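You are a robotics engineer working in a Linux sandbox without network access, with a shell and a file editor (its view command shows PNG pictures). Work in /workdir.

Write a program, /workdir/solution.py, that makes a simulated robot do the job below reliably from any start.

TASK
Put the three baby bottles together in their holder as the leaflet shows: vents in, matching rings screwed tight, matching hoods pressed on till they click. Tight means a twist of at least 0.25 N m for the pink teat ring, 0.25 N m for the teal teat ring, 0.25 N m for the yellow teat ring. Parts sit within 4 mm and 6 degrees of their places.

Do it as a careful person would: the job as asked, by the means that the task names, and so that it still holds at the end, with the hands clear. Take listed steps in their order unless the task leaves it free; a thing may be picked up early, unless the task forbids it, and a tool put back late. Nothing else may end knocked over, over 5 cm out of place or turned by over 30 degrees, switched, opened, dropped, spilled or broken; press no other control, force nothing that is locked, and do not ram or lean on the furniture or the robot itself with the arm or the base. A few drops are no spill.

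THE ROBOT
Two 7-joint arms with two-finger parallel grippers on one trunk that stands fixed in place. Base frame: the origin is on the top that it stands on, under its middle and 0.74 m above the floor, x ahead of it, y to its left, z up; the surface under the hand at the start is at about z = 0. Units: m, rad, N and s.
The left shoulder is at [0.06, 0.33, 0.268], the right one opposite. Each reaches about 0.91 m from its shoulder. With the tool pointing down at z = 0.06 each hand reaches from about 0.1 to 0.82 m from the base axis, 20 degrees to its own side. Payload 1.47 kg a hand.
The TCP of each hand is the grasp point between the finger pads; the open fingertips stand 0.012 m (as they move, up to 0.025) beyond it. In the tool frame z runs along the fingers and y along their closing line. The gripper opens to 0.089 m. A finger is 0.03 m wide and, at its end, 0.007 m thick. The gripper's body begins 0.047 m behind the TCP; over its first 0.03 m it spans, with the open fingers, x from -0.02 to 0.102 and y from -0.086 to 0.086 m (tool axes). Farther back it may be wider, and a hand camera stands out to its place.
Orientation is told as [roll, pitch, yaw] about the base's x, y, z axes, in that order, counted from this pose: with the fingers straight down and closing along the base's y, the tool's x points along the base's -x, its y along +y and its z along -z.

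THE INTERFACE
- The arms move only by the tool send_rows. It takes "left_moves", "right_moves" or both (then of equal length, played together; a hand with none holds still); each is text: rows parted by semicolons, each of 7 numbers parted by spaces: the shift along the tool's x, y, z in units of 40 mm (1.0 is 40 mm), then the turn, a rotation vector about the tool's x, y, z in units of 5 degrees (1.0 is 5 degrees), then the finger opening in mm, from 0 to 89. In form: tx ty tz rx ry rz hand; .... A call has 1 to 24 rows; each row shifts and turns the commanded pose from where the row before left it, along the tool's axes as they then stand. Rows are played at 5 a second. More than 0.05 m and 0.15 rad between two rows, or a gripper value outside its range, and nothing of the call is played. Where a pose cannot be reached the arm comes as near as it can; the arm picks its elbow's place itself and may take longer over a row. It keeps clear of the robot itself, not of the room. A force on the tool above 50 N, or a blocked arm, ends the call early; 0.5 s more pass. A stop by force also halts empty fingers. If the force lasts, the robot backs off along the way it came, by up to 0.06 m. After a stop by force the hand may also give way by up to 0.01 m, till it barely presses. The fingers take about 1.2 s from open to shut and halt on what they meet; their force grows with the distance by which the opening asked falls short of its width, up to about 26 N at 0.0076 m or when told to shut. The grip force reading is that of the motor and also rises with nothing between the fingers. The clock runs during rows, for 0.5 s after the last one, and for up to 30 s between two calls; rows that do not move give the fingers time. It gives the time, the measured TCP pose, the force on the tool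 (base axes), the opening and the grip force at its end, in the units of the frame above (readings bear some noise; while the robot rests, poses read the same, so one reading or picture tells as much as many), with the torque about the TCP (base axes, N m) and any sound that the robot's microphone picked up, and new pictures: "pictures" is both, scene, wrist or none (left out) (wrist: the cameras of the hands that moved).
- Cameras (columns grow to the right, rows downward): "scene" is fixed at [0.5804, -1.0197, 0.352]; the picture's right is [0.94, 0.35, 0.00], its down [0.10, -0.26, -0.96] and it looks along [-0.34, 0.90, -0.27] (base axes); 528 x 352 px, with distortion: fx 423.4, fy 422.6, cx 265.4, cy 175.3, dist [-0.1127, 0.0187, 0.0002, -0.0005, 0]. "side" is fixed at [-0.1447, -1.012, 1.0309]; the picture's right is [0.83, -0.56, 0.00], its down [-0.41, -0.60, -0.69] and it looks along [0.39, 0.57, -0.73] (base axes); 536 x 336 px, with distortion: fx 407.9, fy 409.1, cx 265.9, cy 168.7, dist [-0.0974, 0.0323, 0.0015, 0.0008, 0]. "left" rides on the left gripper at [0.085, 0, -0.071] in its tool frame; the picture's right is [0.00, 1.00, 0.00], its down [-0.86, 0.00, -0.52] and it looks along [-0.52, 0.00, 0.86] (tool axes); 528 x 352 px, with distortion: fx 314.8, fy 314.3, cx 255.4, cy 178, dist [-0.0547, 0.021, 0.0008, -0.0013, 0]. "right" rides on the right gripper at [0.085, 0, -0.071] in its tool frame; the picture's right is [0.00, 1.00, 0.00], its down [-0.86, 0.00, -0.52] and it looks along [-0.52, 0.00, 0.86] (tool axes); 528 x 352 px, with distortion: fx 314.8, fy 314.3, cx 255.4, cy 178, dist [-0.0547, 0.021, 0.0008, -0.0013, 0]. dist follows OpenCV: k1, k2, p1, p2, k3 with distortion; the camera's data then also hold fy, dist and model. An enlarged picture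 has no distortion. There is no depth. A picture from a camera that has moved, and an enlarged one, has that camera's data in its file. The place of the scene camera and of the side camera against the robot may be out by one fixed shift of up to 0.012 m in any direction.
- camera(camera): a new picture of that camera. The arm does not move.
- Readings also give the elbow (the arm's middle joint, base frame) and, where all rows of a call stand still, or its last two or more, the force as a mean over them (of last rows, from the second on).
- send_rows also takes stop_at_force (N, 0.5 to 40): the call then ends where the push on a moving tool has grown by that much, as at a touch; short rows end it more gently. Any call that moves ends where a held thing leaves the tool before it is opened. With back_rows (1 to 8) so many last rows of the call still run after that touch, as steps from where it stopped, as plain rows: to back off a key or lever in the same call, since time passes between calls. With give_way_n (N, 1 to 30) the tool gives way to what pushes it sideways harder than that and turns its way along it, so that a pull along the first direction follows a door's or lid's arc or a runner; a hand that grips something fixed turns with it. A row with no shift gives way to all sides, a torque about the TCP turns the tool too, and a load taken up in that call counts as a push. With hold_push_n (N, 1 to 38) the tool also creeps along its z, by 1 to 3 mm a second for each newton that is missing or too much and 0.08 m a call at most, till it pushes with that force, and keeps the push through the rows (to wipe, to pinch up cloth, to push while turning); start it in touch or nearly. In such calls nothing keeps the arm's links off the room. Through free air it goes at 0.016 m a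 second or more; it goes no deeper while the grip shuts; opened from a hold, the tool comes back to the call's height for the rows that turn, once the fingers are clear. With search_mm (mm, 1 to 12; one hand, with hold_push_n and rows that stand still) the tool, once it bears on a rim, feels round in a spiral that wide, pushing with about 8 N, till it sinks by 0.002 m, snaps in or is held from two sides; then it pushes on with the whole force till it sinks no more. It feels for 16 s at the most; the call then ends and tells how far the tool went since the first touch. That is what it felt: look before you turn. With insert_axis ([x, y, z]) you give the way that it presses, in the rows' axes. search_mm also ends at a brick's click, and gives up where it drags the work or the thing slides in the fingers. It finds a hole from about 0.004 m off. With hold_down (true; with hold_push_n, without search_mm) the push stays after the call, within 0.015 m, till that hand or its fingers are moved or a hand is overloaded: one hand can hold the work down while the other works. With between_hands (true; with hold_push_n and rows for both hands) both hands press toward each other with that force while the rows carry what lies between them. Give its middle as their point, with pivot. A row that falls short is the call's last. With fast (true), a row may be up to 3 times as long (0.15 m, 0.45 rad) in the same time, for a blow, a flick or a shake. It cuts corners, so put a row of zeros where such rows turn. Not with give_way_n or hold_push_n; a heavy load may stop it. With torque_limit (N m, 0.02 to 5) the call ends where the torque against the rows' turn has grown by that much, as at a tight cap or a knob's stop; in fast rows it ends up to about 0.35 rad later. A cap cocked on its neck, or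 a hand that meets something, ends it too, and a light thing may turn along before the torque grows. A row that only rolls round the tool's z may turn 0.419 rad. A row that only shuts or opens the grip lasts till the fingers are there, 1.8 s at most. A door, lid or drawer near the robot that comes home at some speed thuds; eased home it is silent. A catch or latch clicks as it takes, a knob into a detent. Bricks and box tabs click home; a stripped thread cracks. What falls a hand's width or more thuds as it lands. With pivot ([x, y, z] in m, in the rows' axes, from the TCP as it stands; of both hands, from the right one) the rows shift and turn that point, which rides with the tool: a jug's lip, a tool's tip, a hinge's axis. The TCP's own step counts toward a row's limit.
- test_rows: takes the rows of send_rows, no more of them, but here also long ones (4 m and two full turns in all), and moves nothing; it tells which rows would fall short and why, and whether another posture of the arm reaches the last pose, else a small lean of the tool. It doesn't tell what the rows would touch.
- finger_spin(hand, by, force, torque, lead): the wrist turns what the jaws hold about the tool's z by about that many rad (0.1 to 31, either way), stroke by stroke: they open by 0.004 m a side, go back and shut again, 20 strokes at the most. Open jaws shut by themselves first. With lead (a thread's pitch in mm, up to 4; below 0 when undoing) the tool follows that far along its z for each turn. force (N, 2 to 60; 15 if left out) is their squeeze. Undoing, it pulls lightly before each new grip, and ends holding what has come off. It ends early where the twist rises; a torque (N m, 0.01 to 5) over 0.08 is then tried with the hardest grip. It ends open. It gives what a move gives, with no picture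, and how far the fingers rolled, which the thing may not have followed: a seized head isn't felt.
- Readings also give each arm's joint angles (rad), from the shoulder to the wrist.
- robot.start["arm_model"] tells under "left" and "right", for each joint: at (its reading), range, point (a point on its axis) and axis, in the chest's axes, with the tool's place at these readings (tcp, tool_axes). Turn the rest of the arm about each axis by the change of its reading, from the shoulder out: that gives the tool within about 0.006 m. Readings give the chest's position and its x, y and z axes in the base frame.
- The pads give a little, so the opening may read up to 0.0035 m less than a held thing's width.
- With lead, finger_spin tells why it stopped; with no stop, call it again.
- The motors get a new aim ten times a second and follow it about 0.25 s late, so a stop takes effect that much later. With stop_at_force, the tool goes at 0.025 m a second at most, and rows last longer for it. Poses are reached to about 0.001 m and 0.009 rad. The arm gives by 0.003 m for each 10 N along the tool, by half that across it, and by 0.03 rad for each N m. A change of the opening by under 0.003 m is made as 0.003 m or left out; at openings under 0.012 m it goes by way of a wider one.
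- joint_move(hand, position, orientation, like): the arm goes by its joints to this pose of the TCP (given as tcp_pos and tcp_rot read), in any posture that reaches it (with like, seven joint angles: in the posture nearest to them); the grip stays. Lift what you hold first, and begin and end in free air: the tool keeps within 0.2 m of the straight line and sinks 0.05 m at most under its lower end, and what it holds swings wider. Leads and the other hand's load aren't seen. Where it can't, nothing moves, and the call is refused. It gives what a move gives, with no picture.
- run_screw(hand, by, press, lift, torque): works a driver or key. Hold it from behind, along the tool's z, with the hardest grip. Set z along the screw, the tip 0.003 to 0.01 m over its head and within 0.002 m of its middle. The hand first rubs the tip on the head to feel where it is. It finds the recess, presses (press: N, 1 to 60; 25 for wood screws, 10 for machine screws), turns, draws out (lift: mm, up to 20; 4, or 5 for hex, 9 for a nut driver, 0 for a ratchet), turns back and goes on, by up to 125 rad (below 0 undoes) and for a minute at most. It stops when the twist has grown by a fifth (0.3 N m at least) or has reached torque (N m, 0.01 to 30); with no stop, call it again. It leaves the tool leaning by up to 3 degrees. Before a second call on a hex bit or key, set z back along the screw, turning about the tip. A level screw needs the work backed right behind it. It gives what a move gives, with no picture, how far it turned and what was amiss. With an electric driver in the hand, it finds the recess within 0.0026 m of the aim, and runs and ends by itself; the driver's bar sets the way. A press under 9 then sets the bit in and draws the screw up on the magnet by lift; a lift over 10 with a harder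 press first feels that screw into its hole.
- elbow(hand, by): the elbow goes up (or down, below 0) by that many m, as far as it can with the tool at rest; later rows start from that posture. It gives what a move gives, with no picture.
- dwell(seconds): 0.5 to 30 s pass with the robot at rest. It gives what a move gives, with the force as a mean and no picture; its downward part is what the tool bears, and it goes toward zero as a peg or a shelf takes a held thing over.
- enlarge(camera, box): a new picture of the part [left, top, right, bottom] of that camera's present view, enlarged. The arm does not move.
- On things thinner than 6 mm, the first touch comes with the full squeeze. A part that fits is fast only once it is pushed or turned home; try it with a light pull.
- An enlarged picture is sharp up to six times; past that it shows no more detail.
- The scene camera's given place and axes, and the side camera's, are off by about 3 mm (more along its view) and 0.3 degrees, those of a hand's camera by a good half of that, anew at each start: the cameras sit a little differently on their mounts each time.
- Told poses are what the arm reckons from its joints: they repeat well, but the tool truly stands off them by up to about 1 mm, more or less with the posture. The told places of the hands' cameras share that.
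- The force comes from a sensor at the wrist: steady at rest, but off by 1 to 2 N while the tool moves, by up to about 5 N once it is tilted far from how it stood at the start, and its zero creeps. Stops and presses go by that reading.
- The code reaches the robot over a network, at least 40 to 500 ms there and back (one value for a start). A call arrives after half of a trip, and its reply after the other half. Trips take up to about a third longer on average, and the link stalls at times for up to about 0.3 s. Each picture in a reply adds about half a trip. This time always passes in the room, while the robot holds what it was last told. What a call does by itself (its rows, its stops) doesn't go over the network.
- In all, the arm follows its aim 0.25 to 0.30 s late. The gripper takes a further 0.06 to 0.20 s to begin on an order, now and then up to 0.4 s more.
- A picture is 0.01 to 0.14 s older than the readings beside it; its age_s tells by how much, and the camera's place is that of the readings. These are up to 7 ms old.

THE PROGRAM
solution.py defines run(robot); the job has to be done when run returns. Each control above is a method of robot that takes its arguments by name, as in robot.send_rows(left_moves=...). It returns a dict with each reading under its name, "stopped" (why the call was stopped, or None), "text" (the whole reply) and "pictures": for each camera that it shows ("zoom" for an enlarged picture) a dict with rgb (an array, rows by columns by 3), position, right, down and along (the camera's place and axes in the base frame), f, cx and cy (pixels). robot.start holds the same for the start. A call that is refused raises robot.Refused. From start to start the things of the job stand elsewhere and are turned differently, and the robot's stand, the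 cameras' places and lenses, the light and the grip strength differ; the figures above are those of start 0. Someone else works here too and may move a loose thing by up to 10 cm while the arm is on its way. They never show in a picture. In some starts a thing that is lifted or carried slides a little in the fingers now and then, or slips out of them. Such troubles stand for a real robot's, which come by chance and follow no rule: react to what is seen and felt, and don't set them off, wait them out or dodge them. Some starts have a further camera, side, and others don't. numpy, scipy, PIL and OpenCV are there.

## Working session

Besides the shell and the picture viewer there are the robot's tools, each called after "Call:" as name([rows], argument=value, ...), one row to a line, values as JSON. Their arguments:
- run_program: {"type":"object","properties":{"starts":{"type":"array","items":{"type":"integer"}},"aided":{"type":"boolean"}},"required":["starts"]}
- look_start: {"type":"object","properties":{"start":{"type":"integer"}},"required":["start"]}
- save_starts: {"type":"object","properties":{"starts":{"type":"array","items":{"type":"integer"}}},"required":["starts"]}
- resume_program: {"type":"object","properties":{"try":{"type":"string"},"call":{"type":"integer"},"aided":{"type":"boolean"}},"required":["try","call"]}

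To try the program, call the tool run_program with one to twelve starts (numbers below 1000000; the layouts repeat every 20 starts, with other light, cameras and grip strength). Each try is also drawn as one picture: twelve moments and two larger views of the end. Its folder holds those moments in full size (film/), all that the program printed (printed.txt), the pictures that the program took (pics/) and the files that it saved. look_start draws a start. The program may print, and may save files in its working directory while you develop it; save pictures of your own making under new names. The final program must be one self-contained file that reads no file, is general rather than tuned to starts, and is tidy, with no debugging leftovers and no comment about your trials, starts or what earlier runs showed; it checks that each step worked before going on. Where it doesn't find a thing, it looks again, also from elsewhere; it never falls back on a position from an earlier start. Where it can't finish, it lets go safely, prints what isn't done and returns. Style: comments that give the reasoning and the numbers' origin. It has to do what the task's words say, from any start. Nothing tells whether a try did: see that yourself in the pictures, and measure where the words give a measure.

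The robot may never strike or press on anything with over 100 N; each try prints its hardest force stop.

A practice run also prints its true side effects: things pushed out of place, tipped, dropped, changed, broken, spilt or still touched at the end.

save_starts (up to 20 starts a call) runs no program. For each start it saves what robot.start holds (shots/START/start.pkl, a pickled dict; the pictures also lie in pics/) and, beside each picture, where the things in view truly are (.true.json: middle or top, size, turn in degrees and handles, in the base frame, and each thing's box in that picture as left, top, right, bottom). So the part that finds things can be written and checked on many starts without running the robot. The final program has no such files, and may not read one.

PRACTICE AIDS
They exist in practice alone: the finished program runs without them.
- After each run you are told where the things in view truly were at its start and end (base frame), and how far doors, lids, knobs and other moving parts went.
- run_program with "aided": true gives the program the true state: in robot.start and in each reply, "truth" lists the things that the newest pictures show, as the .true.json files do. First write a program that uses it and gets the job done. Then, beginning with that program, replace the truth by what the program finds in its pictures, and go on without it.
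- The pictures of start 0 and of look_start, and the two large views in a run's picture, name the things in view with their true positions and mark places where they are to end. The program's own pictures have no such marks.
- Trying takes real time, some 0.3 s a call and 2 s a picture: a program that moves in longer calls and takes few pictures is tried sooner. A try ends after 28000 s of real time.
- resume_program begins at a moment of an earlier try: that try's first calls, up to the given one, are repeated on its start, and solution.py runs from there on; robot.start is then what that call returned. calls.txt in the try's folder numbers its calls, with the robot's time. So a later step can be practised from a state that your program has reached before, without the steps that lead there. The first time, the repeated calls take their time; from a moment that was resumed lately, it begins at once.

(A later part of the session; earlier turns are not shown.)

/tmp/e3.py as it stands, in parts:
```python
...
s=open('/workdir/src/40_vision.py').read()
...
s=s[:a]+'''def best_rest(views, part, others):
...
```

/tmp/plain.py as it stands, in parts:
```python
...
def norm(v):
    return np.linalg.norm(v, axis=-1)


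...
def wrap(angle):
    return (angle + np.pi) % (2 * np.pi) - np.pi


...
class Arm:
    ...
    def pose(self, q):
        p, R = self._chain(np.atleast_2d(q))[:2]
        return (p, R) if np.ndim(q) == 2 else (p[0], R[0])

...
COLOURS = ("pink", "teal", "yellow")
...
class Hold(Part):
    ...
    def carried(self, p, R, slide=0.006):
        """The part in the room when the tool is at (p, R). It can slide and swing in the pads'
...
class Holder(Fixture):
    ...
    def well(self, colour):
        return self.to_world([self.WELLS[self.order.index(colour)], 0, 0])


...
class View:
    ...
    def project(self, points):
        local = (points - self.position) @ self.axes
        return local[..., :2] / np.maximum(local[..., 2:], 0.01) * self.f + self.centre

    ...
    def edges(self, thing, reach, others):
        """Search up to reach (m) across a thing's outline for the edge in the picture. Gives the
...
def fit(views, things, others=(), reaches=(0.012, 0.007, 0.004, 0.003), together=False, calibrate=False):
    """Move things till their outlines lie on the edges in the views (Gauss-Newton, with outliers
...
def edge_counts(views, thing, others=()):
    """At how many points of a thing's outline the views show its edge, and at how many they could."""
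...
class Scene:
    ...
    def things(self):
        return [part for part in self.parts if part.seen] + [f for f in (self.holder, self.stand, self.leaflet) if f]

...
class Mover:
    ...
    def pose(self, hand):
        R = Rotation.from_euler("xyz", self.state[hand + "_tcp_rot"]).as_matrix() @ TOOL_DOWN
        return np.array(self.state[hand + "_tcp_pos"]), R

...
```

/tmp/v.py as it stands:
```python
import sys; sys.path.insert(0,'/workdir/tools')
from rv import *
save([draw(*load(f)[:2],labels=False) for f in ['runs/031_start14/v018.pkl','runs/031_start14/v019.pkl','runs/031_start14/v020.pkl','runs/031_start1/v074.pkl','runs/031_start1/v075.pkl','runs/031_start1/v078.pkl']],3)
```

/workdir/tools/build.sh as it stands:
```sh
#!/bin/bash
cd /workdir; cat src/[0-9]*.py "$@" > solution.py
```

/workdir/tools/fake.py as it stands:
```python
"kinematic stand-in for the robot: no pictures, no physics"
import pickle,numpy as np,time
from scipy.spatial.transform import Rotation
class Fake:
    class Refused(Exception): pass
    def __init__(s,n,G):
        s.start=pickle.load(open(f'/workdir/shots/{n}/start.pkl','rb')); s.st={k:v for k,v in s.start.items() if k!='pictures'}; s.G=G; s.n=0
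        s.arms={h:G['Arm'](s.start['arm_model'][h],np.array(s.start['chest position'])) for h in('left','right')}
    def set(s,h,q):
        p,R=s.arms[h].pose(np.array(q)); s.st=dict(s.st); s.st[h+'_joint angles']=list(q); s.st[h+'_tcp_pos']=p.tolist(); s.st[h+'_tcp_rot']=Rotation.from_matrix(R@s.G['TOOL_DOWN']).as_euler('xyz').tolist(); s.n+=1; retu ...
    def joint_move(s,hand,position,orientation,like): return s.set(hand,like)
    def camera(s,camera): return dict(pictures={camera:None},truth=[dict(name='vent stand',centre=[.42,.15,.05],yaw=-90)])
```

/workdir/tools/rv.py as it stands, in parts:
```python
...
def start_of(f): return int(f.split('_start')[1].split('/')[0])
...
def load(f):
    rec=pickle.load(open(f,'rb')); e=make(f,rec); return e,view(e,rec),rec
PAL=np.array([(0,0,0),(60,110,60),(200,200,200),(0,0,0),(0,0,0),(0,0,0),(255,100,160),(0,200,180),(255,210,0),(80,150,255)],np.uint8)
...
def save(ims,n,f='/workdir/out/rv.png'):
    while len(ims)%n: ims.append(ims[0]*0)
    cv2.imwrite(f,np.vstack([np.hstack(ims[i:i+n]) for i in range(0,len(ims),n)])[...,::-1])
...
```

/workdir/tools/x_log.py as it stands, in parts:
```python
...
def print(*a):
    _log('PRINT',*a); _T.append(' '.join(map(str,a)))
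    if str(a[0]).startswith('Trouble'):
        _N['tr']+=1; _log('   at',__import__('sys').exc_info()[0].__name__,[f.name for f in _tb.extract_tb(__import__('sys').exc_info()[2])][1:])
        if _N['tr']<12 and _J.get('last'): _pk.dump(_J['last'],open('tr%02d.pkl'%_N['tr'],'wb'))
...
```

```bash
cd /workdir; cat runs/042_start72/printed.txt; sed -n 30,75p runs/042_start72/calls.txt | tr '\n' ';'; ls runs/042_start72/pics | grep png | sed -n 12,32p | tr '\n' ' '; cat tools/cat.py; cut -c1-300 /tmp/pvA.out /tmp/pvB.out | grep -E "FAIL|^(12|13|53) "
```

```text
Trouble: the pink bottle is not in its place.
The pink teat ring is tight, at 0.38 N m.
The teal teat ring is tight, at 0.40 N m.
The yellow teat ring is tight, at 0.39 N m.
All three bottles are put together.
30 88.0 s camera;31 88.9 s send_rows;32 91.9 s send_rows;33 93.8 s send_rows;34 95.8 s send_rows;35 97.8 s joint_move;36 98.5 s send_rows;37 98.6 s camera;38 100.3 s send_rows;39 100.4 s camera;40 101.2 s send_rows;41 102.8 s send_rows;42 104.0 s send_rows;43 105.2 s send_rows;44 106.4 s send_rows;45 107.6 s send_rows;46 108.8 s send_rows;47 126.0 s send_rows;48 127.0 s send_rows;49 128.1 s send_rows;50 128.8 s send_rows;51 129.6 s send_rows;52 131.2 s send_rows;53 132.4 s send_rows;54 133.5 s send_rows;55 133.5 s camera;56 135.9 s joint_move;57 138.1 s joint_move;58 138.1 s camera;59 142.6 s joint_move;60 142.6 s camera;61 146.2 s joint_move;62 146.3 s camera;63 148.5 s joint_move;64 148.6 s camera;65 152.8 s joint_move;66 152.9 s camera;67 155.0 s joint_move;68 157.7 s joint_move;69 164.9 s joint_move;70 164.9 s camera;71 169.3 s joint_move;72 169.4 s camera;73 173.0 s joint_move;74 173.1 s camera;75 175.3 s joint_move;025_left.png 027_left.png 030_left.png 035_left.png 038_left.png 046_left.png 049_left.png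 068_left.png 071_left.png 074_left.png 076_left.png 078_left.png 081_left.png 086_right.png 088_right.png 090_right.png 093_right.png 095_right.png 103_left.png 105_left.png 114_left.png import cv2,sys,numpy as np
# cat.py out ncol scale files...
out,nc,sc=sys.argv[1],int(sys.argv[2]),float(sys.argv[3])
ims=[cv2.imread(f) for f in sys.argv[4:]]
ims=[cv2.resize(i,None,fx=sc,fy=sc,interpolation=cv2.INTER_CUBIC if sc>1 else cv2.INTER_AREA) for i in ims]
H=max(i.shape[0] for i in ims);W=max(i.shape[1] for i in ims)
ims=[np.pad(i,((0,H-i.shape[0]),(0,W-i.shape[1]),(0,0))) for i in ims]
while len(ims)%nc: ims.append(np.zeros_like(ims[0]))
cv2.imwrite(out,np.vstack([np.hstack(ims[i:i+nc]) for i in range(0,len(ims),nc)]))
12 OK 465s v:L-50/0.4 v:L-50/1.1 ROOM(blue vent) !the blue vent can't be reached. ROOM(blue vent) !the blue vent can't be reached. ROOM(blue vent) !the blue vent can't be reached. ROOM(blue vent) !the blue vent can't be reached. PUSHL110/5.2 (0.05) v:L-110/2.7 >TABLEL-11
```

```bash
cd /workdir; P=runs/042_start72/pics; python tools/cat.py out/c72.png 3 0.9 $P/035_left.png $P/038_left.png $P/046_left.png $P/049_left.png $P/068_left.png $P/078_left.png
```

```text
(no output)
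```

View /workdir/out/c72.png

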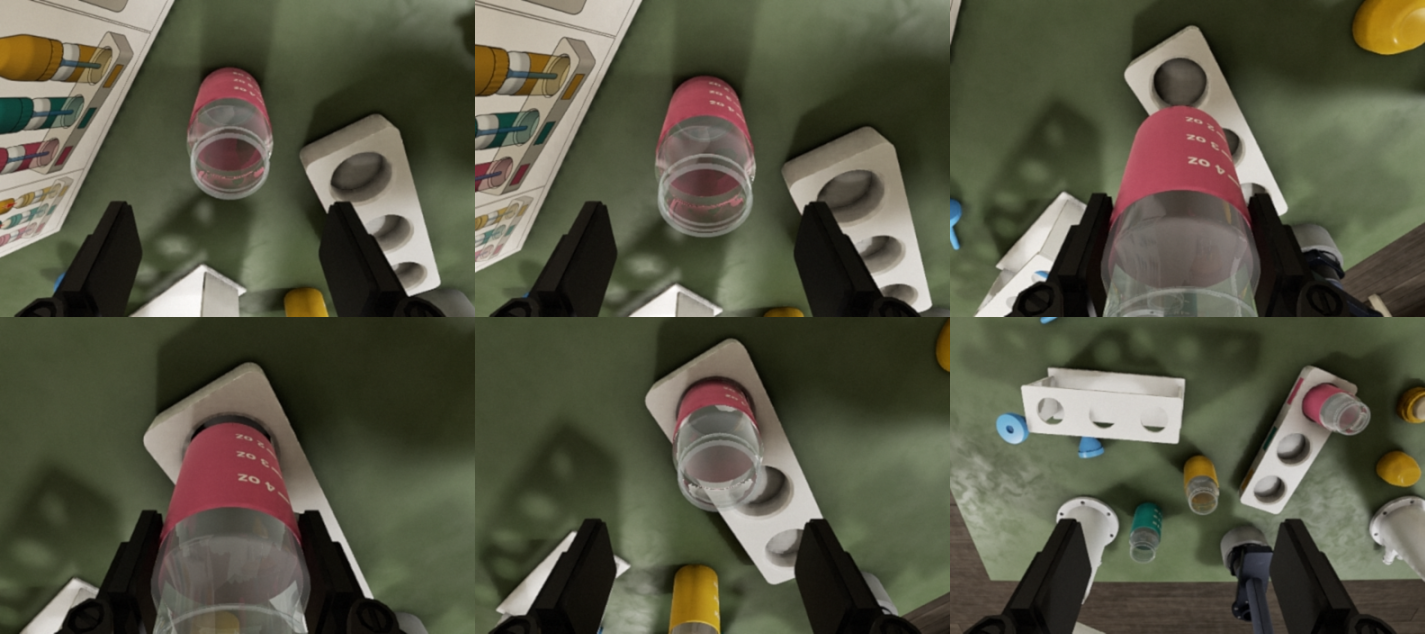

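```bash
cd /workdir; echo "KEEP=True; TMAX=137; TRMAX=8" > /tmp/keep137.py; tools/build.sh tools/x_log.py /tmp/keep137.py; tail -3 solution.py | cut -c1-100
```

```text
    except Exception: _log(_tb.format_exc()); _T.append(_tb.format_exc()[-100:])
    _bi.print('t=%.0f cpu=%.0f calls=%d pics=%d'%(job.mover.state['t'],_time.process_time(),_N['call
KEEP=True; TMAX=137; TRMAX=8
```

Call:
run_program(starts=[72], aided=true)

```text
start 72: the program ran to its end; ended at 137 s after 64 calls; force stops 0; side effects: colic teal is still touched; picture: runs/044_start72/film.png
truly, at the start (base frame, m): bottle holder middle [0.235, -0.058, 0.016], turned 158.0 degrees; pink bottle middle [0.456, -0.066, 0.059], turned 9.0 degrees; vent tube middle [0.297, 0.363, 0.057], turned -122.0 degrees; teal bottle middle [0.082, 0.202, 0.059], turned 36.0 degrees; vent tube middle [0.274, 0.3, 0.015], turned -82.0 degrees; yellow bottle middle [0.184, 0.104, 0.059], turned -37.0 degrees; vent tube middle [0.449, 0.296, 0.013], turned 20.0 degrees; pink teat ring middle [0.086, -0.501, 0.031], turned -134.0 degrees; pink bottle hood middle [0.434, -0.359, 0.026], turned 112.0 degrees; teal teat ring middle [0.235, -0.375, 0.031], turned -177.0 degrees; teal bottle hood middle [0.332, -0.532, 0.026], turned 29.0 degrees; yellow teat ring middle [0.309, -0.263, 0.031], turned 108.0 degrees; yellow bottle hood middle [0.192, -0.267, 0.026], turned -140.0 degrees; vent stand middle [0.314, 0.243, 0.052], turned -95.0 degrees; leaflet middle [0.627, -0.016, 0.133], turned -86.0 degrees
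truly, at the end (base frame, m): bottle holder middle [0.235, -0.058, 0.016], turned 158.0 degrees; pink bottle middle [0.315, -0.091, 0.067], turned 8.0 degrees; vent tube middle [0.297, 0.363, 0.057], turned -122.0 degrees; teal bottle middle [0.238, -0.059, 0.087], turned -39.0 degrees; vent tube middle [0.274, 0.3, 0.015], turned -82.0 degrees; yellow bottle middle [0.184, 0.104, 0.059], turned -37.0 degrees; vent tube middle [0.449, 0.296, 0.013], turned 20.0 degrees; pink teat ring middle [0.086, -0.501, 0.031], turned -134.0 degrees; pink bottle hood middle [0.434, -0.359, 0.026], turned 112.0 degrees; teal teat ring middle [0.235, -0.375, 0.031], turned -177.0 degrees; teal bottle hood middle [0.332, -0.532, 0.026], turned 29.0 degrees; yellow teat ring middle [0.309, -0.263, 0.031], turned 108.0 degrees; yellow bottle hood middle [0.192, -0.267, 0.026], turned -140.0 degrees; vent stand middle [0.314, 0.243, 0.052], turned -95.0 degrees; leaflet middle [0.627, -0.016, 0.133], turned -86.0 degrees
t=137 cpu=49 calls=65 pics=19                                             ^^^^^^^^^^^^^^^^^^^^^^^^^^^^^^^
RuntimeError: dev limit
```

```bash
cd /workdir; tools/build.sh; cut -c1-220 runs/044_start72/log.txt | sed -n 1,50p;  cut -c1-300 /tmp/pvA.out /tmp/pvB.out | grep -E "FAIL"; cat /tmp/pvA.out /tmp/pvB.out | wc -l
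```

```text
   0.0     0 #0 survey
  51.5    36 #24   surveyed 10 unseen [] {'pink': 0, 'teal': 0, 'yellow': 0} ['pink', 'teal', 'yellow']
  51.5    36 #24   err [ 0.4 -0. ] dyaw 0.4 ['[-0.5  0.2 -0.3] tilt 0/0', '[-0.4  1.8  0. ] tilt 0/0', '[-0.2  0.1 -0.1] tilt 0/0', '[-0.4  1.6 -0.1] tilt 79/79', '[-0.9  2.1  2.1] tilt 10/10', '[-0.7  1.2  1.2] tilt 81/
  51.5    39 #24 pick left pink bottle lean 0 cost 0.1 at [ 0.4555 -0.0658  0.0848] 
  51.5    39 #25     rows l 1  [0.2731, 0.1201, 0.4163] F [0.3, 0.1, 0.3] Tz -0.01 op 0.076  
  86.2    39 #26 approach left pink bottle lean 0 cost 0.1 at [ 0.4555 -0.0658  0.0848]
  86.2    39 #27     rows l 1  [0.4558, -0.0658, 0.1801] F [0.0, 0.0, -0.2] Tz -0.01 op 0.076  
  87.0    39 #28    look 1 pink bottle moved [0.1 0.6 0.1] ev 0.60/0.97 edge 89/92 err [-0.4  0.8 -0.2] tilt 0/0
  87.0    39 #29     rows l 2  [0.4552, -0.0655, 0.1497] F [0.1, 0.0, 0.3] Tz -0.01 op 0.076  
  88.1    39 #30    look 2 pink bottle moved [-0.5  0.   0.1] ev 0.62/0.97 edge 104/108 err [-0.9  0.8 -0.1] tilt 0/0
  88.1    39 #31     rows l 1  [0.4555, -0.0655, 0.1446] F [0.1, -0.1, 0.1] Tz 0.0 op 0.076  
  89.0    39 #32     rows l 3 {'stop_at_force': 5} [0.4549, -0.065, 0.0843] F [0.1, -0.2, 0.2] Tz -0.01 op 0.076  
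  92.0    39 #33     rows l 1  [0.4549, -0.0651, 0.0847] F [0.1, 0.0, 0.4] Tz -0.01 op 0.0555  
  94.0    39 #34     rows l 7  [0.4552, -0.0653, 0.2461] F [-0.2, 0.0, -0.5] Tz -0.01 op 0.0555  
  96.1    40 #34 put left pink bottle lean 0 cost 0.0 at [ 0.3154 -0.0897  0.0931] pink
  97.9    40 #36     rows l 1  [0.3155, -0.0897, 0.2461] F [-0.1, 0.0, -0.6] Tz 0.0 op 0.0555  
  98.7    40 #37    load pink bottle moved [-0.4  0.  -1.4] 0.3 deg sup 0.87 err [-0.8  1.5  0.4] tilt 0/0
  98.7    40 #37    look 3 holder moved [ 0.3 -0.9  0. ] ev 0.53/0.94 edge 84/85 err [ 0.7 -1. ] dyaw 0.4
  98.7    40 #38     rows l 5  [0.3162, -0.0913, 0.1278] F [0.0, 0.1, -0.4] Tz -0.01 op 0.0555  
 100.5    40 #39    load pink bottle moved [ 0.3  0.1 -0.3] 0.0 deg sup 0.86 err [-1.   0.7  1.4] tilt 0/0
 100.5    40 #39    look 4 holder moved [-0.9  0.   0. ] ev 0.26/0.85 edge 53/62 err [-0.2 -0.9] dyaw 0.3
 100.5    40 #40     rows l 1  [0.3149, -0.0908, 0.1273] F [-0.2, 0.1, -0.4] Tz -0.01 op 0.0555  
 101.6    40 #41     rows l 2 {'stop_at_force': 3} [0.315, -0.0903, 0.093] F [0.1, 0.6, 0.7] Tz 0.0 op 0.0555 stopped in row 2 (left hand): the force on the tool changed by as much as was asked; the commanded pose now li
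 104.0    40 #42     rows l 1  [0.315, -0.0903, 0.0929] F [0.1, 0.2, 0.0] Tz 0.0 op 0.0756  
 105.2    40 #43     rows l 3  [0.3151, -0.0906, 0.158] F [-0.2, 0.0, -0.1] Tz 0.0 op 0.0756  
 106.4    40 #44     rows l 2  [0.3157, -0.0913, 0.1881] F [-0.1, 0.2, -0.2] Tz -0.01 op 0.0756  
 107.3    40 #45    look 5 pink bottle moved [0.5 1.1 0. ] ev 0.54/0.94 edge 48/54 err [0.2 1.3 0. ] tilt 0/0
 107.3    48 #45 pick left teal bottle lean -30 cost 0.4 at [0.0821 0.2003 0.0842] 
 107.3    48 #46     rows l 1  [0.3157, -0.0913, 0.188] F [0.0, 0.0, -0.1] Tz -0.02 op 0.0756  
 117.7    48 #47 approach left teal bottle lean -30 cost 0.4 at [0.0821 0.2003 0.0842]
 117.7    48 #48     rows l 1  [0.0881, 0.1603, 0.1689] F [-0.4, -0.2, 0.5] Tz -0.07 op 0.0756  
 118.5    48 #49    look 6 teal bottle moved [ 1.2 -0.9  0.1] ev 0.72/0.85 edge 128/134 err [0.8 0.9 0.1] tilt 0/0
 118.5    48 #50     rows l 2  [0.0883, 0.1677, 0.1403] F [-0.3, -0.1, 0.3] Tz -0.06 op 0.0756  
 119.6    48 #51    look 7 teal bottle moved [-0.2  0.1  0.1] ev 0.74/0.85 edge 141/147 err [0.7 1.  0.2] tilt 0/0
 119.6    48 #52     rows l 1  [0.0873, 0.1696, 0.1361] F [-0.4, -0.1, 0.2] Tz -0.06 op 0.0756  
 120.6    48 #53     rows l 3 {'stop_at_force': 5} [0.0832, 0.2004, 0.0842] F [-0.4, 0.0, 0.0] Tz -0.06 op 0.0756  
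 123.6    48 #54     rows l 1  [0.0832, 0.2003, 0.0844] F [-0.2, 0.0, 0.3] Tz -0.05 op 0.0555  
 125.5    48 #55     rows l 7  [0.0832, 0.2005, 0.2452] F [-0.3, -0.2, -0.6] Tz -0.08 op 0.0555  
 127.5    49 #55 put left teal bottle lean -30 cost 0.4 at [ 0.2315 -0.0603  0.0922] teal
 130.8    49 #58     rows l 1  [0.2319, -0.06, 0.245] F [-0.5, -0.3, -0.6] Tz -0.01 op 0.0555  
 131.6    49 #59    load teal bottle moved [ 0.1  0.1 -1.2] 0.0 deg sup 0.86 err [0.6 0.1 0.8] tilt 0/0
 131.6    49 #59    look 8 holder moved [0. 0. 0.] ev 0.08/0.50 edge 12/18 err [-0.2 -0.9] dyaw 0.3
 131.6    49 #60     rows l 5  [0.232, -0.0594, 0.1269] F [-0.4, -0.4, -0.5] Tz 0.0 op 0.0555  
 133.5    49 #61    load teal bottle moved [ 0.5 -0.1 -0.9] 0.6 deg sup 0.86 err [-0.9  0.4  1.2] tilt 1/0
 133.5    49 #61    look 9 holder moved [3.9 0.2 0. ] ev 0.17/0.88 edge 45/46 err [ 3.7 -0.7] dyaw -0.7
 133.5    49 #62     rows l 1  [0.2366, -0.0599, 0.1261] F [-0.1, -0.3, -0.6] Tz 0.0 op 0.0555  
 134.5    49 #63     rows l 2 {'stop_at_force': 3} [0.2362, -0.0593, 0.1122] F [-0.9, -0.4, -0.3] Tz 0.0 op 0.0555 stopped in row 2 (left hand): the force on the tool changed by as much as was asked; the commanded pose n
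 136.0    49 #64     rows l 3  [0.2359, -0.0596, 0.112] F [-3.6, 2.7, 6.8] Tz 0.02 op 0.0555  
 137.2    49 #65 Traceback (most recent call last):
  File "solution.py", line 2275, in run
53 FAIL 1155s v:L-50/0.8 v:L-72/0.3 >TABLEL-72/0.2 v:R-60/0.4 ROOM(blue vent) !the blue vent can't be reached. ROOM(blue vent) !the blue vent can't be reached. ROOM(blue vent) !the blue vent can't be reached. ROOM(blue vent) !the blue vent can't be reached. ROOM(blue vent) 
36
```

```bash
cd /workdir; cat tools/rv.py; sed -n '/^def fit/,/^def best_rest/p' src/40_vision.py; sed -n '/^class View/,/^def fit/p' src/40_vision.py
```

```text
"rebuild a logged view: rv.load(file) -> eyes, view"
import sys,pickle; sys.path.insert(0,'/workdir/tools'); sys.path.insert(0,'/workdir')
import numpy as np, cv2, solution as S
from solution import *
from fake import Fake
np.set_printoptions(precision=4,suppress=True,linewidth=200)
def set_scene(sc,sn):
    for p,(b,a,s,r,f) in zip(sc.parts,sn['parts']): p.base,p.axis,p.seen,p.resting,p.fast=b.copy(),a.copy(),s,r,f
    sc.holder,sc.stand,sc.leaflet=[x and K(*x) for x,K in zip(sn['fix'],(Holder,Stand,Leaflet))]
    if sc.holder: sc.holder.order=sn['order']
    sc.stacks={c:[sc.parts[i] for i in s] for c,s in sn['stacks'].items()}
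def start_of(f): return int(f.split('_start')[1].split('/')[0])
def make(f,rec):
    sc=Scene(); fk=Fake(start_of(f)%20,vars(S)); m=Mover(fk,sc); e=Eyes(m); set_scene(sc,rec['scene'])
    for h in HANDS: e.mounts[h][:]=rec['mounts'][h]
    return e
def view(e,rec):
    m=e.mover; m.state=rec['state']; m.robot.camera=lambda camera:rec['reply']; m.load={h:None for h in HANDS}
    if rec['load']:
        i,lean,z,w,b,a=rec['load']; h=Hold(e.scene.parts[i],lean,z,0,0,w); h.base,h.axis=b.copy(),a.copy(); m.load[rec['hand']]=h
    return e.view(rec['hand'],rec['depth'])
def load(f):
    rec=pickle.load(open(f,'rb')); e=make(f,rec); return e,view(e,rec),rec
PAL=np.array([(0,0,0),(60,110,60),(200,200,200),(0,0,0),(0,0,0),(0,0,0),(255,100,160),(0,200,180),(255,210,0),(80,150,255)],np.uint8)
def draw(e,v,things=None,K=1,labels=True):
    im=cv2.resize(np.clip(v.image,0,255).astype(np.uint8),None,fx=K,fy=K,interpolation=cv2.INTER_CUBIC)
    held=[h.carried(*e.mover.pose(k)) for k,h in e.mover.load.items() if h]
    for t in (things or e.scene.things())+held:
        P,px,_,_=v.outline(t)
        hid=hidden(P,v.position,[o for o in e.scene.things() if o is not t]) if len(P) else []
        for (x,y),h in zip(px,hid): cv2.circle(im,(int((x+.5)*K),int((y+.5)*K)),0 if K==1 else 1,(90,90,255) if h else (255,0,0),-1)
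    return np.hstack([im,cv2.resize(PAL[v.labels],None,fx=K,fy=K,interpolation=cv2.INTER_NEAREST)]) if labels else im
def save(ims,n,f='/workdir/out/rv.png'):
    while len(ims)%n: ims.append(ims[0]*0)
    cv2.imwrite(f,np.vstack([np.hstack(ims[i:i+n]) for i in range(0,len(ims),n)])[...,::-1])
if __name__=='__main__':
    d=sys.argv[1]; save([draw(*load(f'{d}/{n}.pkl')[:2]) for n in sys.argv[2:]],2)
def fit(views, things, others=(), reaches=(0.012, 0.007, 0.004, 0.003), together=False, calibrate=False):
    """Move things till their outlines lie on the edges in the views (Gauss-Newton, with outliers
    weighed down), each by itself or together. With calibrate, the cameras' errors are unknowns too, with the specified
    spreads: 1.7 mm and 0.17 degrees for a mount, and under 1 mm for the arm in each posture."""
    mounts = list({id(view.mount): view.mount for view in views}.values())
    blocks = things + (views + mounts if calibrate else [])
    count = 1 if together else len(blocks)
    slot = {id(block): 6 * (i % count) + np.arange(6) for i, block in enumerate(blocks)}
    prior, moved = np.zeros((6 * count, 6 * count)), np.zeros(6 * count)
    for block in blocks:
        if isinstance(block, View):
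            axes, spread = np.eye(3), [0.0005] * 3 + [0.001] * 3
        elif isinstance(block, np.ndarray):
            axes, spread = np.eye(3), [0.0015] * 3 + [0.003] * 3
        else:
            axes, spread = block.freedom()
        both = np.kron(np.eye(2), axes)
        prior[np.ix_(slot[id(block)], slot[id(block)])] = both / np.square(spread) @ both.T
    for reach in reaches:
        normal, pull = prior.copy(), -prior @ moved
        for view in views:
            for thing in things:
                points, across, offset, _ = view.edges(thing, reach, (*things, *others))
                if len(points) < 4:
                    continue
                J = np.zeros((len(points), len(moved)))
                J[:, slot[id(thing)]] = np.hstack([across, np.cross(points - thing.middle, across)])
                if calibrate:
                    lever = np.cross(points - view.position, across) @ view.axes
                    J[:, slot[id(view)]] = J[:, slot[id(view.mount)]] = -np.hstack([across @ view.axes, lever])
                # An edge is good to half a pixel, the shapes to 0.3 mm; neighbours err alike.
                noise = np.hypot(0.5 / view.scale(thing.middle), 0.0003)
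                weight = min(0.4, 25 / len(points)) / (noise ** 2 * (1 + (offset / max(reach / 3, noise)) ** 2) ** 2)
                normal += J.T @ (J * weight[:, None])
                pull += J.T @ (weight * offset)
        step = np.linalg.solve(normal, pull)
        moved += step
        for block in blocks:
            change = step[slot[id(block)]]
            if isinstance(block, View):
                block.error += change
            elif isinstance(block, np.ndarray):
                block += change
            else:
                block.move(change[:3], change[3:])
        for view in views:
            view.place()


def find_fixture(views, kind, others=()):
    """A white thing of that kind in its place, or None. The views are laid onto the plane of its
    first box's top, where that face is white in all of them and has table round it in at least one."""
    cell, corner, size = 0.004, np.array([-0.15, -0.8]), (270, 400)
    (_, _, z), half, _ = kind.BOXES[0]
    white, seen, table = np.zeros((3, *size[::-1]), np.float32)
    cols, rows = np.arange(size[0]), np.arange(size[1])[:, None]
    for view in views:
        plane = np.column_stack([(cell, 0, 0), (0, cell, 0), np.append(corner, z + half[2]) - view.position])
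        H = view.K @ view.axes.T @ plane
        labels = cv2.warpPerspective(view.labels, H, size, flags=cv2.INTER_NEAREST | cv2.WARP_INVERSE_MAP)
        labels[cols * H[2, 0] + rows * H[2, 1] < -H[2, 2]] = UNKNOWN  # behind the camera
        white += (labels == PLAIN) - 2.0 * (labels == TABLE)
        seen += labels != UNKNOWN
        table = np.maximum(table, labels == TABLE)
    white /= np.maximum(seen, 1)
    grid = np.stack(np.meshgrid(*[np.arange(-62, 63) * cell] * 2), -1)
    scores, yaws = [], np.radians(np.arange(*kind.YAWS, 4))
    for yaw in yaws:
        out = (np.abs(grid @ turn(UP * yaw)[:2, :2]) - half[:2]).max(-1)
        face, strip = np.float32(out < 0), np.float32((out > 0.002) & (out < 0.016))
        scores.append(cv2.filter2D(white, -1, face / face.sum()) + cv2.filter2D(table, -1, strip / strip.sum()))
    scores, best, most = np.array(scores), None, 0
    scores[:, :, (corner[0] + cell * cols < kind.NEAREST) | (corner[0] + cell * cols > 0.85)] = -9
    for _ in range(6):
        k, row, col = np.unravel_index(scores.argmax(), scores.shape)
        scores[:, max(row - 12, 0):row + 13, max(col - 12, 0):col + 13] = -9
        guess = kind(corner + cell * np.array([col, row]), yaws[k])
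        if all(norm(guess.base - o.base) > 0.07 for o in others if isinstance(o, Fixture)):
            fit(views, [guess], others, reaches=(0.016, 0.012, 0.009, 0.007, 0.005, 0.003))
            # A stretch of wall or floor may match as closely, but only with a little of the outline.
            support = edge_support(views, guess, others)
            amount = edge_support(views, guess, others, doubt=1000)
            if support > kind.SUPPORT and amount > most:
                best, most = guess, amount
    return best


def edge_counts(views, thing, others=()):
    """At how many points of a thing's outline the views show its edge, and at how many they could."""
    near = looked = 0
    for view in views:
        offsets, count = view.edges(thing, 0.004, others)[2:]
        near, looked = near + np.sum(np.abs(offsets) < 1.2 / view.scale(thing.middle) + 0.001), looked + count
    return near, looked


def edge_support(views, thing, others=(), doubt=20):
    """The share of these, with doubt more points counted as showing no edge."""
    near, looked = edge_counts(views, thing, others)
    return near / (looked + doubt)


def match(views, part, others):
    """How well a part's pose explains the views, by its colours and by its outline."""
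    return evidence(views, part)[0] * (0.3 + edge_support(views, part, others))


def best_rest(views, part, others):
class View:
    """A picture without its distortion, labelled, and the hand camera that took it. The camera's
    place is reckoned from the tool's pose (p, R), so that seeing and reaching share their errors.
    mount: that camera's error of place and turn, in its own axes, shared by all its views."""

    def __init__(self, picture, p, R, mount):
        self.f = np.array([picture["f"], picture.get("fy", picture["f"])])
        self.centre = np.array([picture["cx"], picture["cy"]])
        self.K = np.array([[self.f[0], 0, self.centre[0]], [0, self.f[1], self.centre[1]], [0, 0, 1]])
        distortion = np.array(picture.get("dist", np.zeros(5)), float)
        rgb = cv2.undistort(np.ascontiguousarray(picture["rgb"]), self.K, distortion)
        self.image, self.labels = cv2.GaussianBlur(rgb.astype(np.float32), (0, 0), 0.6), classify(rgb)
        self.size = np.array(rgb.shape[1::-1])
        self.backdrop = np.zeros(self.labels.shape, bool)  # where colours are not those of parts
        self.told = p + R @ CAMERA_AT, R @ CAMERA_AXES
        self.mount, self.error = mount, np.zeros(6)  # the error is the arm's own in this posture
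        self.place()

    def place(self):
        error = self.mount + self.error
        self.position, self.axes = self.told[0] + self.told[1] @ error[:3], self.told[1] @ turn(error[3:])

    def project(self, points):
        local = (points - self.position) @ self.axes
        return local[..., :2] / np.maximum(local[..., 2:], 0.01) * self.f + self.centre

    def rays(self, pixels):
        flat = (pixels - self.centre) / self.f
        return np.concatenate([flat, np.ones_like(flat[..., :1])], -1) @ self.axes.T

    def on_plane(self, pixel, height):
        ray = self.rays(np.asarray(pixel, float))
        return self.position + ray * (height - self.position[2]) / min(ray[2], -0.05)

    def scale(self, point):
        """Pixels per metre at a point."""
        return self.f[0] / max((point - self.position) @ self.axes[:, 2], 0.01)

    def hide(self, centres, radii):
        """Blank out what these spheres cover."""
        ahead = (centres - self.position) @ self.axes[:, 2] > radii + 0.005
        sight = unit(centres[ahead] - self.position)
        a = unit(np.cross(sight, self.axes[:, 1]))
        circles = heading(np.arange(12) * np.pi / 6) @ np.stack([a, np.cross(sight, a), sight], 1)
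        for rim in centres[ahead, None] + 1.1 * radii[ahead, None, None] * circles:
            fill(self.labels, self.project(rim), UNKNOWN)

    def mask(self, thing):
        """The pixels that a thing covers, with two more all round."""
        covered = np.zeros(self.labels.shape, np.uint8)
        for _, points in thing.pieces():
            if ((points - self.position) @ self.axes[:, 2]).max() > 0.01:
                fill(covered, self.project(points), 1)
        return cv2.dilate(covered, DISC) > 0

    def far_first(self, thing):
        return sorted(thing.pieces(), key=lambda piece: -norm(piece[1].mean(0) - self.position))

    def drawing(self, thing):
        """The window round a thing, the labels that it would show there, and the share of it that
        falls inside the picture. None if it is out of view."""
        pieces = self.far_first(thing)
        pixels = [self.project(points) for _, points in pieces]
        rim, every = int(min(0.006 * self.scale(thing.middle), 20)) + 5, np.vstack(pixels)
        low, high = np.floor(every.min(0)) - rim, np.ceil(every.max(0)) + rim + 1
        corner, far = np.maximum(low, 0).astype(int), np.minimum(high, self.size).astype(int)
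        if (far <= corner).any():
            return None
        drawn = np.zeros((far - corner)[::-1], np.uint8)
        for (look, _), piece in zip(pieces, pixels):
            fill(drawn, piece - corner, look)
        if isinstance(thing, Part) and thing.shape in (RING, HOOD) and (self.position - thing.base) @ thing.axis < 0:
            # Its mouth faces the camera, and may be too dark to show a colour.
            mouth = thing.base + 0.025 * heading(np.arange(16) * np.pi / 8) @ frame_about(thing.axis).T
            fill(drawn, self.project(mouth) - corner, CLEAR)
        grown = cv2.dilate(drawn, cv2.getStructuringElement(cv2.MORPH_ELLIPSE, (2 * rim + 1, 2 * rim + 1)))
        drawn[(grown > 0) & (drawn == 0)] = RIM
        return np.s_[corner[1]:far[1], corner[0]:far[0]], drawn, np.prod(far - corner) / np.prod(high - low)

    def votes(self, thing):
        """For and against a thing being there, as shares of its area. Other things may stand in
        front of it, so only the bare table, or its colour where none should be, speaks against it."""
        drawing = self.drawing(thing)
        if drawing is None:
            return np.zeros(2)
        window, drawn, share = drawing
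        # Colours bleed by two pixels, so nothing that near a border counts against it.
        inner = cv2.morphologyEx(drawn, cv2.MORPH_GRADIENT, DISC) == 0
        pairs, own = drawn * 10 + self.labels[window], thing.paint
        count, clash = (np.bincount(p.ravel(), minlength=100).reshape(10, 10) for p in (pairs, pairs[inner]))
        good, bad, area = count[own, own], clash[own, TABLE] + 2 * clash[RIM, own], count[own].sum()
        if own != PLAIN:  # a ring's teat counts as far as the ring itself shows
            good += count[PLAIN, PLAIN] * good / max(area, 1)
            bad += clash[PLAIN, own] + clash[PLAIN, TABLE] + clash[own, PLAIN] / 4
            area += count[PLAIN].sum() + count[CLEAR].sum() / 6
        return np.array([good, bad]) * share / max(area, 30)

    def outline(self, thing):
        """Points on a thing's outline: in space, in the picture, their outward normals and looks."""
        hulls = []
        for look, points in self.far_first(thing):
            pixels = self.project(points)
            order = cv2.convexHull(np.clip(pixels, -2e4, 2e4).astype(np.float32), returnPoints=False)[:, 0]
            step = np.roll(pixels[order], -1, 0) - pixels[order]
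            hulls.append((look, points[order], pixels[order], norm(step), unit(step[:, ::-1] * [1, -1])))
        found = []
        for i, (look, points, pixels, lengths, normals) in enumerate(hulls):
            ends = np.cumsum(lengths + 1e-9)  # far outside the picture, a hull may shrink to a point
            along = np.linspace(0, ends[-1], int(np.clip(ends[-1] / 3, 8, 150)), endpoint=False)
            edge = np.searchsorted(ends, along, side="right")
            back = ((ends[edge] - along) / (lengths[edge] + 1e-9))[:, None]
            sample = points[edge] * back + points[(edge + 1) % len(points)] * (1 - back)
            at = self.project(sample)
            keep = (at > 2).all(1) & (at < self.size - 3).all(1) & ((sample - self.position) @ self.axes[:, 2] > 0.03)
            on_paint = np.zeros(len(at), bool)
            for k, (its_look, _, corners, _, outward) in enumerate(hulls):
                out = [(u @ outward.T - (corners * outward).sum(1)).max(1) for u in (at, at + 2 * normals[edge])]
                if k > i or (k < i and its_look == look):  # no edge shows behind a piece or on a like one
                    keep &= (out[0] > -0.05) & (out[1] > 1.2)
                elif k < i:
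                    on_paint |= out[1] < -2
            # A clear piece has no edge of its own, but the paint behind it ends there.
            sense, look, keep = (-1, thing.paint, keep & on_paint) if look == CLEAR else (1, look, keep)
            found.append((sample[keep], at[keep], sense * normals[edge][keep], np.full(keep.sum(), look)))
        return [np.concatenate(column) for column in zip(*found)]

    def edges(self, thing, reach, others):
        """Search up to reach (m) across a thing's outline for the edge in the picture. Gives the
        outline's points where there is one, the directions in space across it, how far out the
        edge lies (m), and at how many points it could be looked for."""
        points, pixels, normals, looks = self.outline(thing)
        clear = ~hidden(points, self.position, [o for o in others if o is not thing])
        points, pixels, normals, looks = points[clear], pixels[clear], normals[clear], looks[clear]
        if len(points) < 4:
            return points[:0], points[:0], np.zeros(0), 0
        half = int(np.clip(reach * self.scale(thing.middle), 2, 40)) + 3
        offsets = np.arange(-half, half + 1.0)
        line = (pixels[:, None] + offsets[:, None] * normals[:, None]).astype(np.float32)
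        colours = cv2.remap(self.image, line[..., 0], line[..., 1], cv2.INTER_LINEAR)
        labels = cv2.remap(self.labels, line[..., 0], line[..., 1], cv2.INTER_NEAREST)
        inside = labels == looks[:, None]
        outside = ~inside & (labels != UNKNOWN)
        # A shadow's edge changes the brightness alone, so for colours little but the hue counts.
        change, beyond = colours[:, 2:] - colours[:, :-2], unit(np.roll(colours, -2, 1)[:, 1:-1] + 2)
        shading = beyond * np.sum(change * beyond, 2, keepdims=True)
        slope = norm(change - np.where(looks == PLAIN, 0, 0.7)[:, None, None] * shading)
        score = slope[:, 2:-2] * (inside[:, :-6] | inside[:, 1:-5]) * (outside[:, 6:] | outside[:, 5:-1])
        score *= (labels[:, 6:] != UNKNOWN) * np.exp(-(offsets[3:-3] / half) ** 2)
        best, rows = score.argmax(1), np.arange(len(score))
        before, peak, after = (slope[rows, best + 2 + k] for k in (-1, 0, 1))
        found = offsets[best + 3] + np.clip((after - before) / np.maximum(2 * (2 * peak - before - after), 1e-3), -1, 1)
        found -= 0.5 * (looks == PLAIN)  # white blooms by half a pixel
        good = score[rows, best] > 5
        across = unit(np.cross(self.rays(pixels + normals[:, ::-1] * [-1, 1]), self.rays(pixels)))
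        depth = (points - self.position) @ self.axes[:, 2]
        edge = self.position + self.rays(pixels + found[:, None] * normals) * depth[:, None]
        # A teat's outline is lost against a white background.
        lost = (looks == PLAIN) & inside[:, half + 3] & isinstance(thing, Part)
        looked = np.sum((labels[:, half + 3] != UNKNOWN) & ~lost)
        return points[good], across[good], np.sum((edge - points) * across, 1)[good], looked


def hidden(points, camera, things):
    """Which points lie behind one of the things: each line of sight is walked in safe steps."""
    covered = np.zeros(len(points), bool)
    if len(points) == 0:
        return covered
    way, far, middle = unit(camera - points), norm(camera - points), points.mean(0)
    for thing in things:
        offset, sight = thing.middle - middle, unit(camera - middle)
        spread = norm(points - middle).max() + (0.065 if isinstance(thing, Part) else 0.3)
        if norm(offset - sight * max(offset @ sight, 0)) < spread:
            walked = np.full(len(points), 0.002)
            for _ in range(8):
                gap = thing.distance(points + way * walked[:, None])
                covered |= gap < 0.0005
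                walked = np.minimum(walked + np.maximum(1.3 * gap, 0.004), far)
    return covered


def evidence(views, thing):
    """How many views' worth of a thing is seen where it is supposed to be, less what speaks
    against it, and how one-sided that is (1: nothing against it, -1: nothing for it)."""
    good, bad = np.sum([view.votes(thing) for view in views], 0)
    return good - bad, (good - bad) / (good + bad + 0.02)


def fit(views, things, others=(), reaches=(0.012, 0.007, 0.004, 0.003), together=False, calibrate=False):
```

```bash
cd /workdir; cat > /tmp/t27.py <<'EOF'
import sys; sys.path.insert(0,'/workdir/tools')
from rv import *
ims=[]
for f in sys.argv[1:]:
    e,v,rec=load(f); sc=e.scene; h=sc.holder; others=[t for t in sc.things() if t is not h]
    F=Holder(h.base,h.yaw); fit([v],[F],others,reaches=(.007,.004,.003))
    print(f,(F.base-h.base)*1e3,np.degrees(F.yaw-h.yaw),edge_counts([v],h,others),edge_counts([v],F,others))
    im=cv2.resize(np.clip(v.image,0,255).astype(np.uint8),None,fx=1.5,fy=1.5,interpolation=cv2.INTER_CUBIC)
    for t,c in ((h,(255,0,0)),(F,(0,90,255))):
        P,ac,off,_=v.edges(t,.004,others)
        for (x,y) in v.project(P): cv2.circle(im,(int((x+.5)*1.5),int((y+.5)*1.5)),1,c,-1)
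    ims+=[im,cv2.resize(PAL[v.labels],None,fx=1.5,fy=1.5,interpolation=cv2.INTER_NEAREST)]
save(ims,2)
EOF
python /tmp/t27.py runs/044_start72/v009.pkl
```

```text
runs/044_start72/v009.pkl [3.9232 0.2473 0.    ] -0.9284357964155366 (np.int64(27), np.int64(44)) (np.int64(45), np.int64(46))
```

View /workdir/out/rv.png

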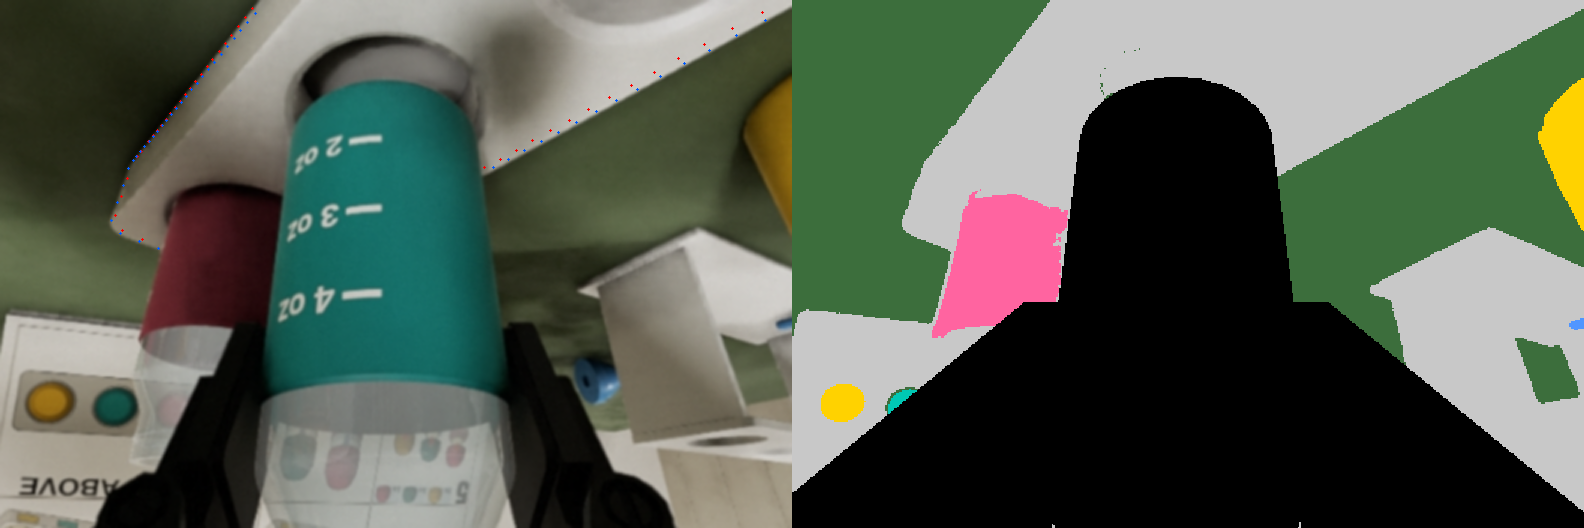

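```bash
cd /workdir; cat > /tmp/t28.py <<'EOF'
import sys,glob,json,re; sys.path.insert(0,'/workdir/tools')
from rv import *
def truth(n):
    for f in glob.glob('/workdir/shots/%d/pics/*.true.json'%(n%20)):
        T=json.load(open(f)); T=T if isinstance(T,list) else T['things']
        for t in T:
            if t['name']=='bottle holder': return t
class H(Holder):
    def move(s,shift,spin=(0,0,0)): s.base,s.yaw=s.base+shift,s.yaw+spin[2]
V={'now':[.03,.03,1e-5,1e-5,1e-5,.2],'z1':[.03,.03,.001,1e-5,1e-5,.2],'t3':[.003,.003,.001,1e-5,1e-5,.03],'t2':[.002,.002,.001,1e-5,1e-5,.015],'t1':[.001,.001,.001,1e-5,1e-5,.008],'t1z':[.0015,.0015,.002,.004,.004,.01]}
rows=[]
for d in sorted(glob.glob('/workdir/runs/0[34]*_start*')):
    for f in sorted(glob.glob(d+'/v0[012]*.pkl')):
        rec=pickle.load(open(f,'rb'))
        if not rec['load'] or rec['load'][0]>2: continue
        try: e,v,rec=load(f)
        except Exception as x: continue
        sc=e.scene; h=sc.holder; T=truth(start_of(f)); hold=e.mover.load[rec['hand']]; b=hold.carried(*e.mover.pose(rec['hand']))
        c=COLOURS[rec['load'][0]]
        if norm((b.base-h.well(c))[:2])>.02 or norm(h.base[:2]-T['centre'][:2])>.006: continue
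        yaw=h.yaw+wrap(2*(np.radians(T['yaw'])-h.yaw))/2; Tt=Holder(T['centre'],h.yaw if abs(yaw-h.yaw)<.009 else yaw-np.sign(yaw-h.yaw)*.009); Tt.order=h.order
        others=[t for t in sc.things() if t is not h]; r=[]
        for k,sp in V.items():
            F=H(h.base,h.yaw); F.order=h.order; F.freedom=lambda:(np.eye(3),sp); fit([v],[F],others,reaches=(.007,.004,.003))
            near,looked=edge_counts([v],F,others); r.append([*((F.well(c)-Tt.well(c))*1e3)[:2],near/max(looked,1),looked])
        if r[0][3]<40: continue
        rows.append((f,np.degrees(hold.lean),b.base[2],np.array(r),(h.well(c)-Tt.well(c))[:2]*1e3))
pickle.dump(rows,open('/tmp/t28.pkl','wb'))
E=np.array([norm(r[3][:,:2]) for r in rows]); print(len(rows),list(V))
print('rms',np.sqrt((E**2).mean(0)),'\np95',np.percentile(E,95,axis=0),'\nmax',E.max(0),'\nminsup',np.array([r[3][:,2] for r in rows]).min(0))
for i in np.argsort(-E.max(1))[:14]: r=rows[i]; print(r[0][14:],round(r[1]),round(r[2],3),E[i].round(1),'before %.1f'%norm(r[4]),r[3][0,3])
EOF
OMP_NUM_THREADS=1 python /tmp/t28.py;  cut -c1-200 /tmp/pvA.out /tmp/pvB.out | grep -E "FAIL"; cat /tmp/pvA.out /tmp/pvB.out | wc -l
```

```text
275 ['now', 'z1', 't3', 't2', 't1', 't1z']
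rms [1.4334 1.5899 1.4875 1.4127 1.3231 1.5904] 
p95 [2.4565 3.0303 2.779  2.5084 2.2992 2.7703] 
max [4.6368 4.5814 4.2509 4.2474 4.2315 4.3988] 
minsup [0.4643 0.4643 0.4643 0.4643 0.4643 0.4762]
031_start1/v011.pkl 0 0.045 [4.6 4.3 4.3 4.2 4.2 4.2] before 3.8 76.0
030_start9/v009.pkl -15 0.043 [1.4 4.6 3.2 2.1 1.7 1.9] before 0.4 55.0
031_start1/v016.pkl 0 0.044 [4.  4.3 4.2 4.2 4.2 4.4] before 3.8 62.0
032_start19/v009.pkl -15 0.045 [0.9 4.2 3.1 2.1 1.8 1.7] before 1.5 54.0
034_start29/v009.pkl -15 0.045 [1.1 4.1 3.2 2.4 1.4 1.6] before 0.3 53.0
033_start21/v004.pkl 0 0.043 [4.  3.9 3.9 3.9 3.8 3.8] before 2.4 65.0
031_start1/v015.pkl 0 0.161 [3.8 3.8 3.8 3.8 3.8 4. ] before 4.2 84.0
031_start1/v010.pkl 0 0.161 [3.8 3.9 3.9 3.9 3.9 4. ] before 3.6 80.0
044_start72/v009.pkl -30 0.044 [3.8 0.6 0.6 0.6 0.7 1.2] before 1.0 46.0
033_start39/v009.pkl -15 0.044 [1.4 3.6 3.  2.5 1.8 2.2] before 0.8 54.0
032_start1/v008.pkl 0 0.16 [1.5 2.6 2.6 2.6 2.6 3.4] before 3.1 71.0
033_start19/v009.pkl -15 0.043 [0.7 3.4 2.7 2.  1.3 1.6] before 0.6 53.0
034_start27/v009.pkl -15 0.044 [1.5 3.3 2.6 2.2 1.4 1.9] before 0.6 43.0
031_start1/v004.pkl 0 0.043 [3.3 3.2 3.2 3.2 3.  2.9] before 2.0 66.0
53 FAIL 1155s v:L-50/0.8 v:L-72/0.3 >TABLEL-72/0.2 v:R-60/0.4 ROOM(blue vent) !the blue vent can't be reached. ROOM(blue vent) !the blue vent can't be reached. ROOM(blue vent) !the blue vent can't be 
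41
```

```bash
cd /workdir; cmp solution.py /tmp/plain.py && echo "plain build"; ps aux | grep -c "[p]v.py"; cat /tmp/pvA.out /tmp/pvB.out | awk '{print $2}' | sort | uniq -c; grep -h -E "FAIL|!" /tmp/pvA.out /tmp/pvB.out | cut -c1-140; diff -r /tmp/src_042 src | grep -c '^[<>]'
```

```text
plain build
2
      2 FAIL
     50 OK
12 OK 465s v:L-50/0.4 v:L-50/1.1 ROOM(blue vent) !the blue vent can't be reached. ROOM(blue vent) !the blue vent can't be reached. ROOM(blue
13 OK 583s v:L-40/0.8 ROOM(blue vent) h:L0/0.0 >TABLEL0/0.0 ROOM(blue vent) !the blue vent can't be reached. ROOM(blue vent) !the blue vent 
25 OK 193s v:L-60/0.6 v:L87/1.4 >TABLEL87/0.2 v:R-50/0.6 ROOM(blue vent) t:L0/0.1 >TABLEL0/0.0 ROOM(blue vent) !the blue vent can't be reach
53 FAIL 1155s v:L-50/0.8 v:L-72/0.3 >TABLEL-72/0.2 v:R-60/0.4 ROOM(blue vent) !the blue vent can't be reached. ROOM(blue vent) !the blue ven
67 FAIL 417s v:L-72/1.0 PUSHL15/3.5 (0.17) v:L-87/1.7 >TABLEL-87/0.2 v:L-50/0.5 ROOM(blue vent) !the blue vent can't be reached. ROOM(blue v
55
```

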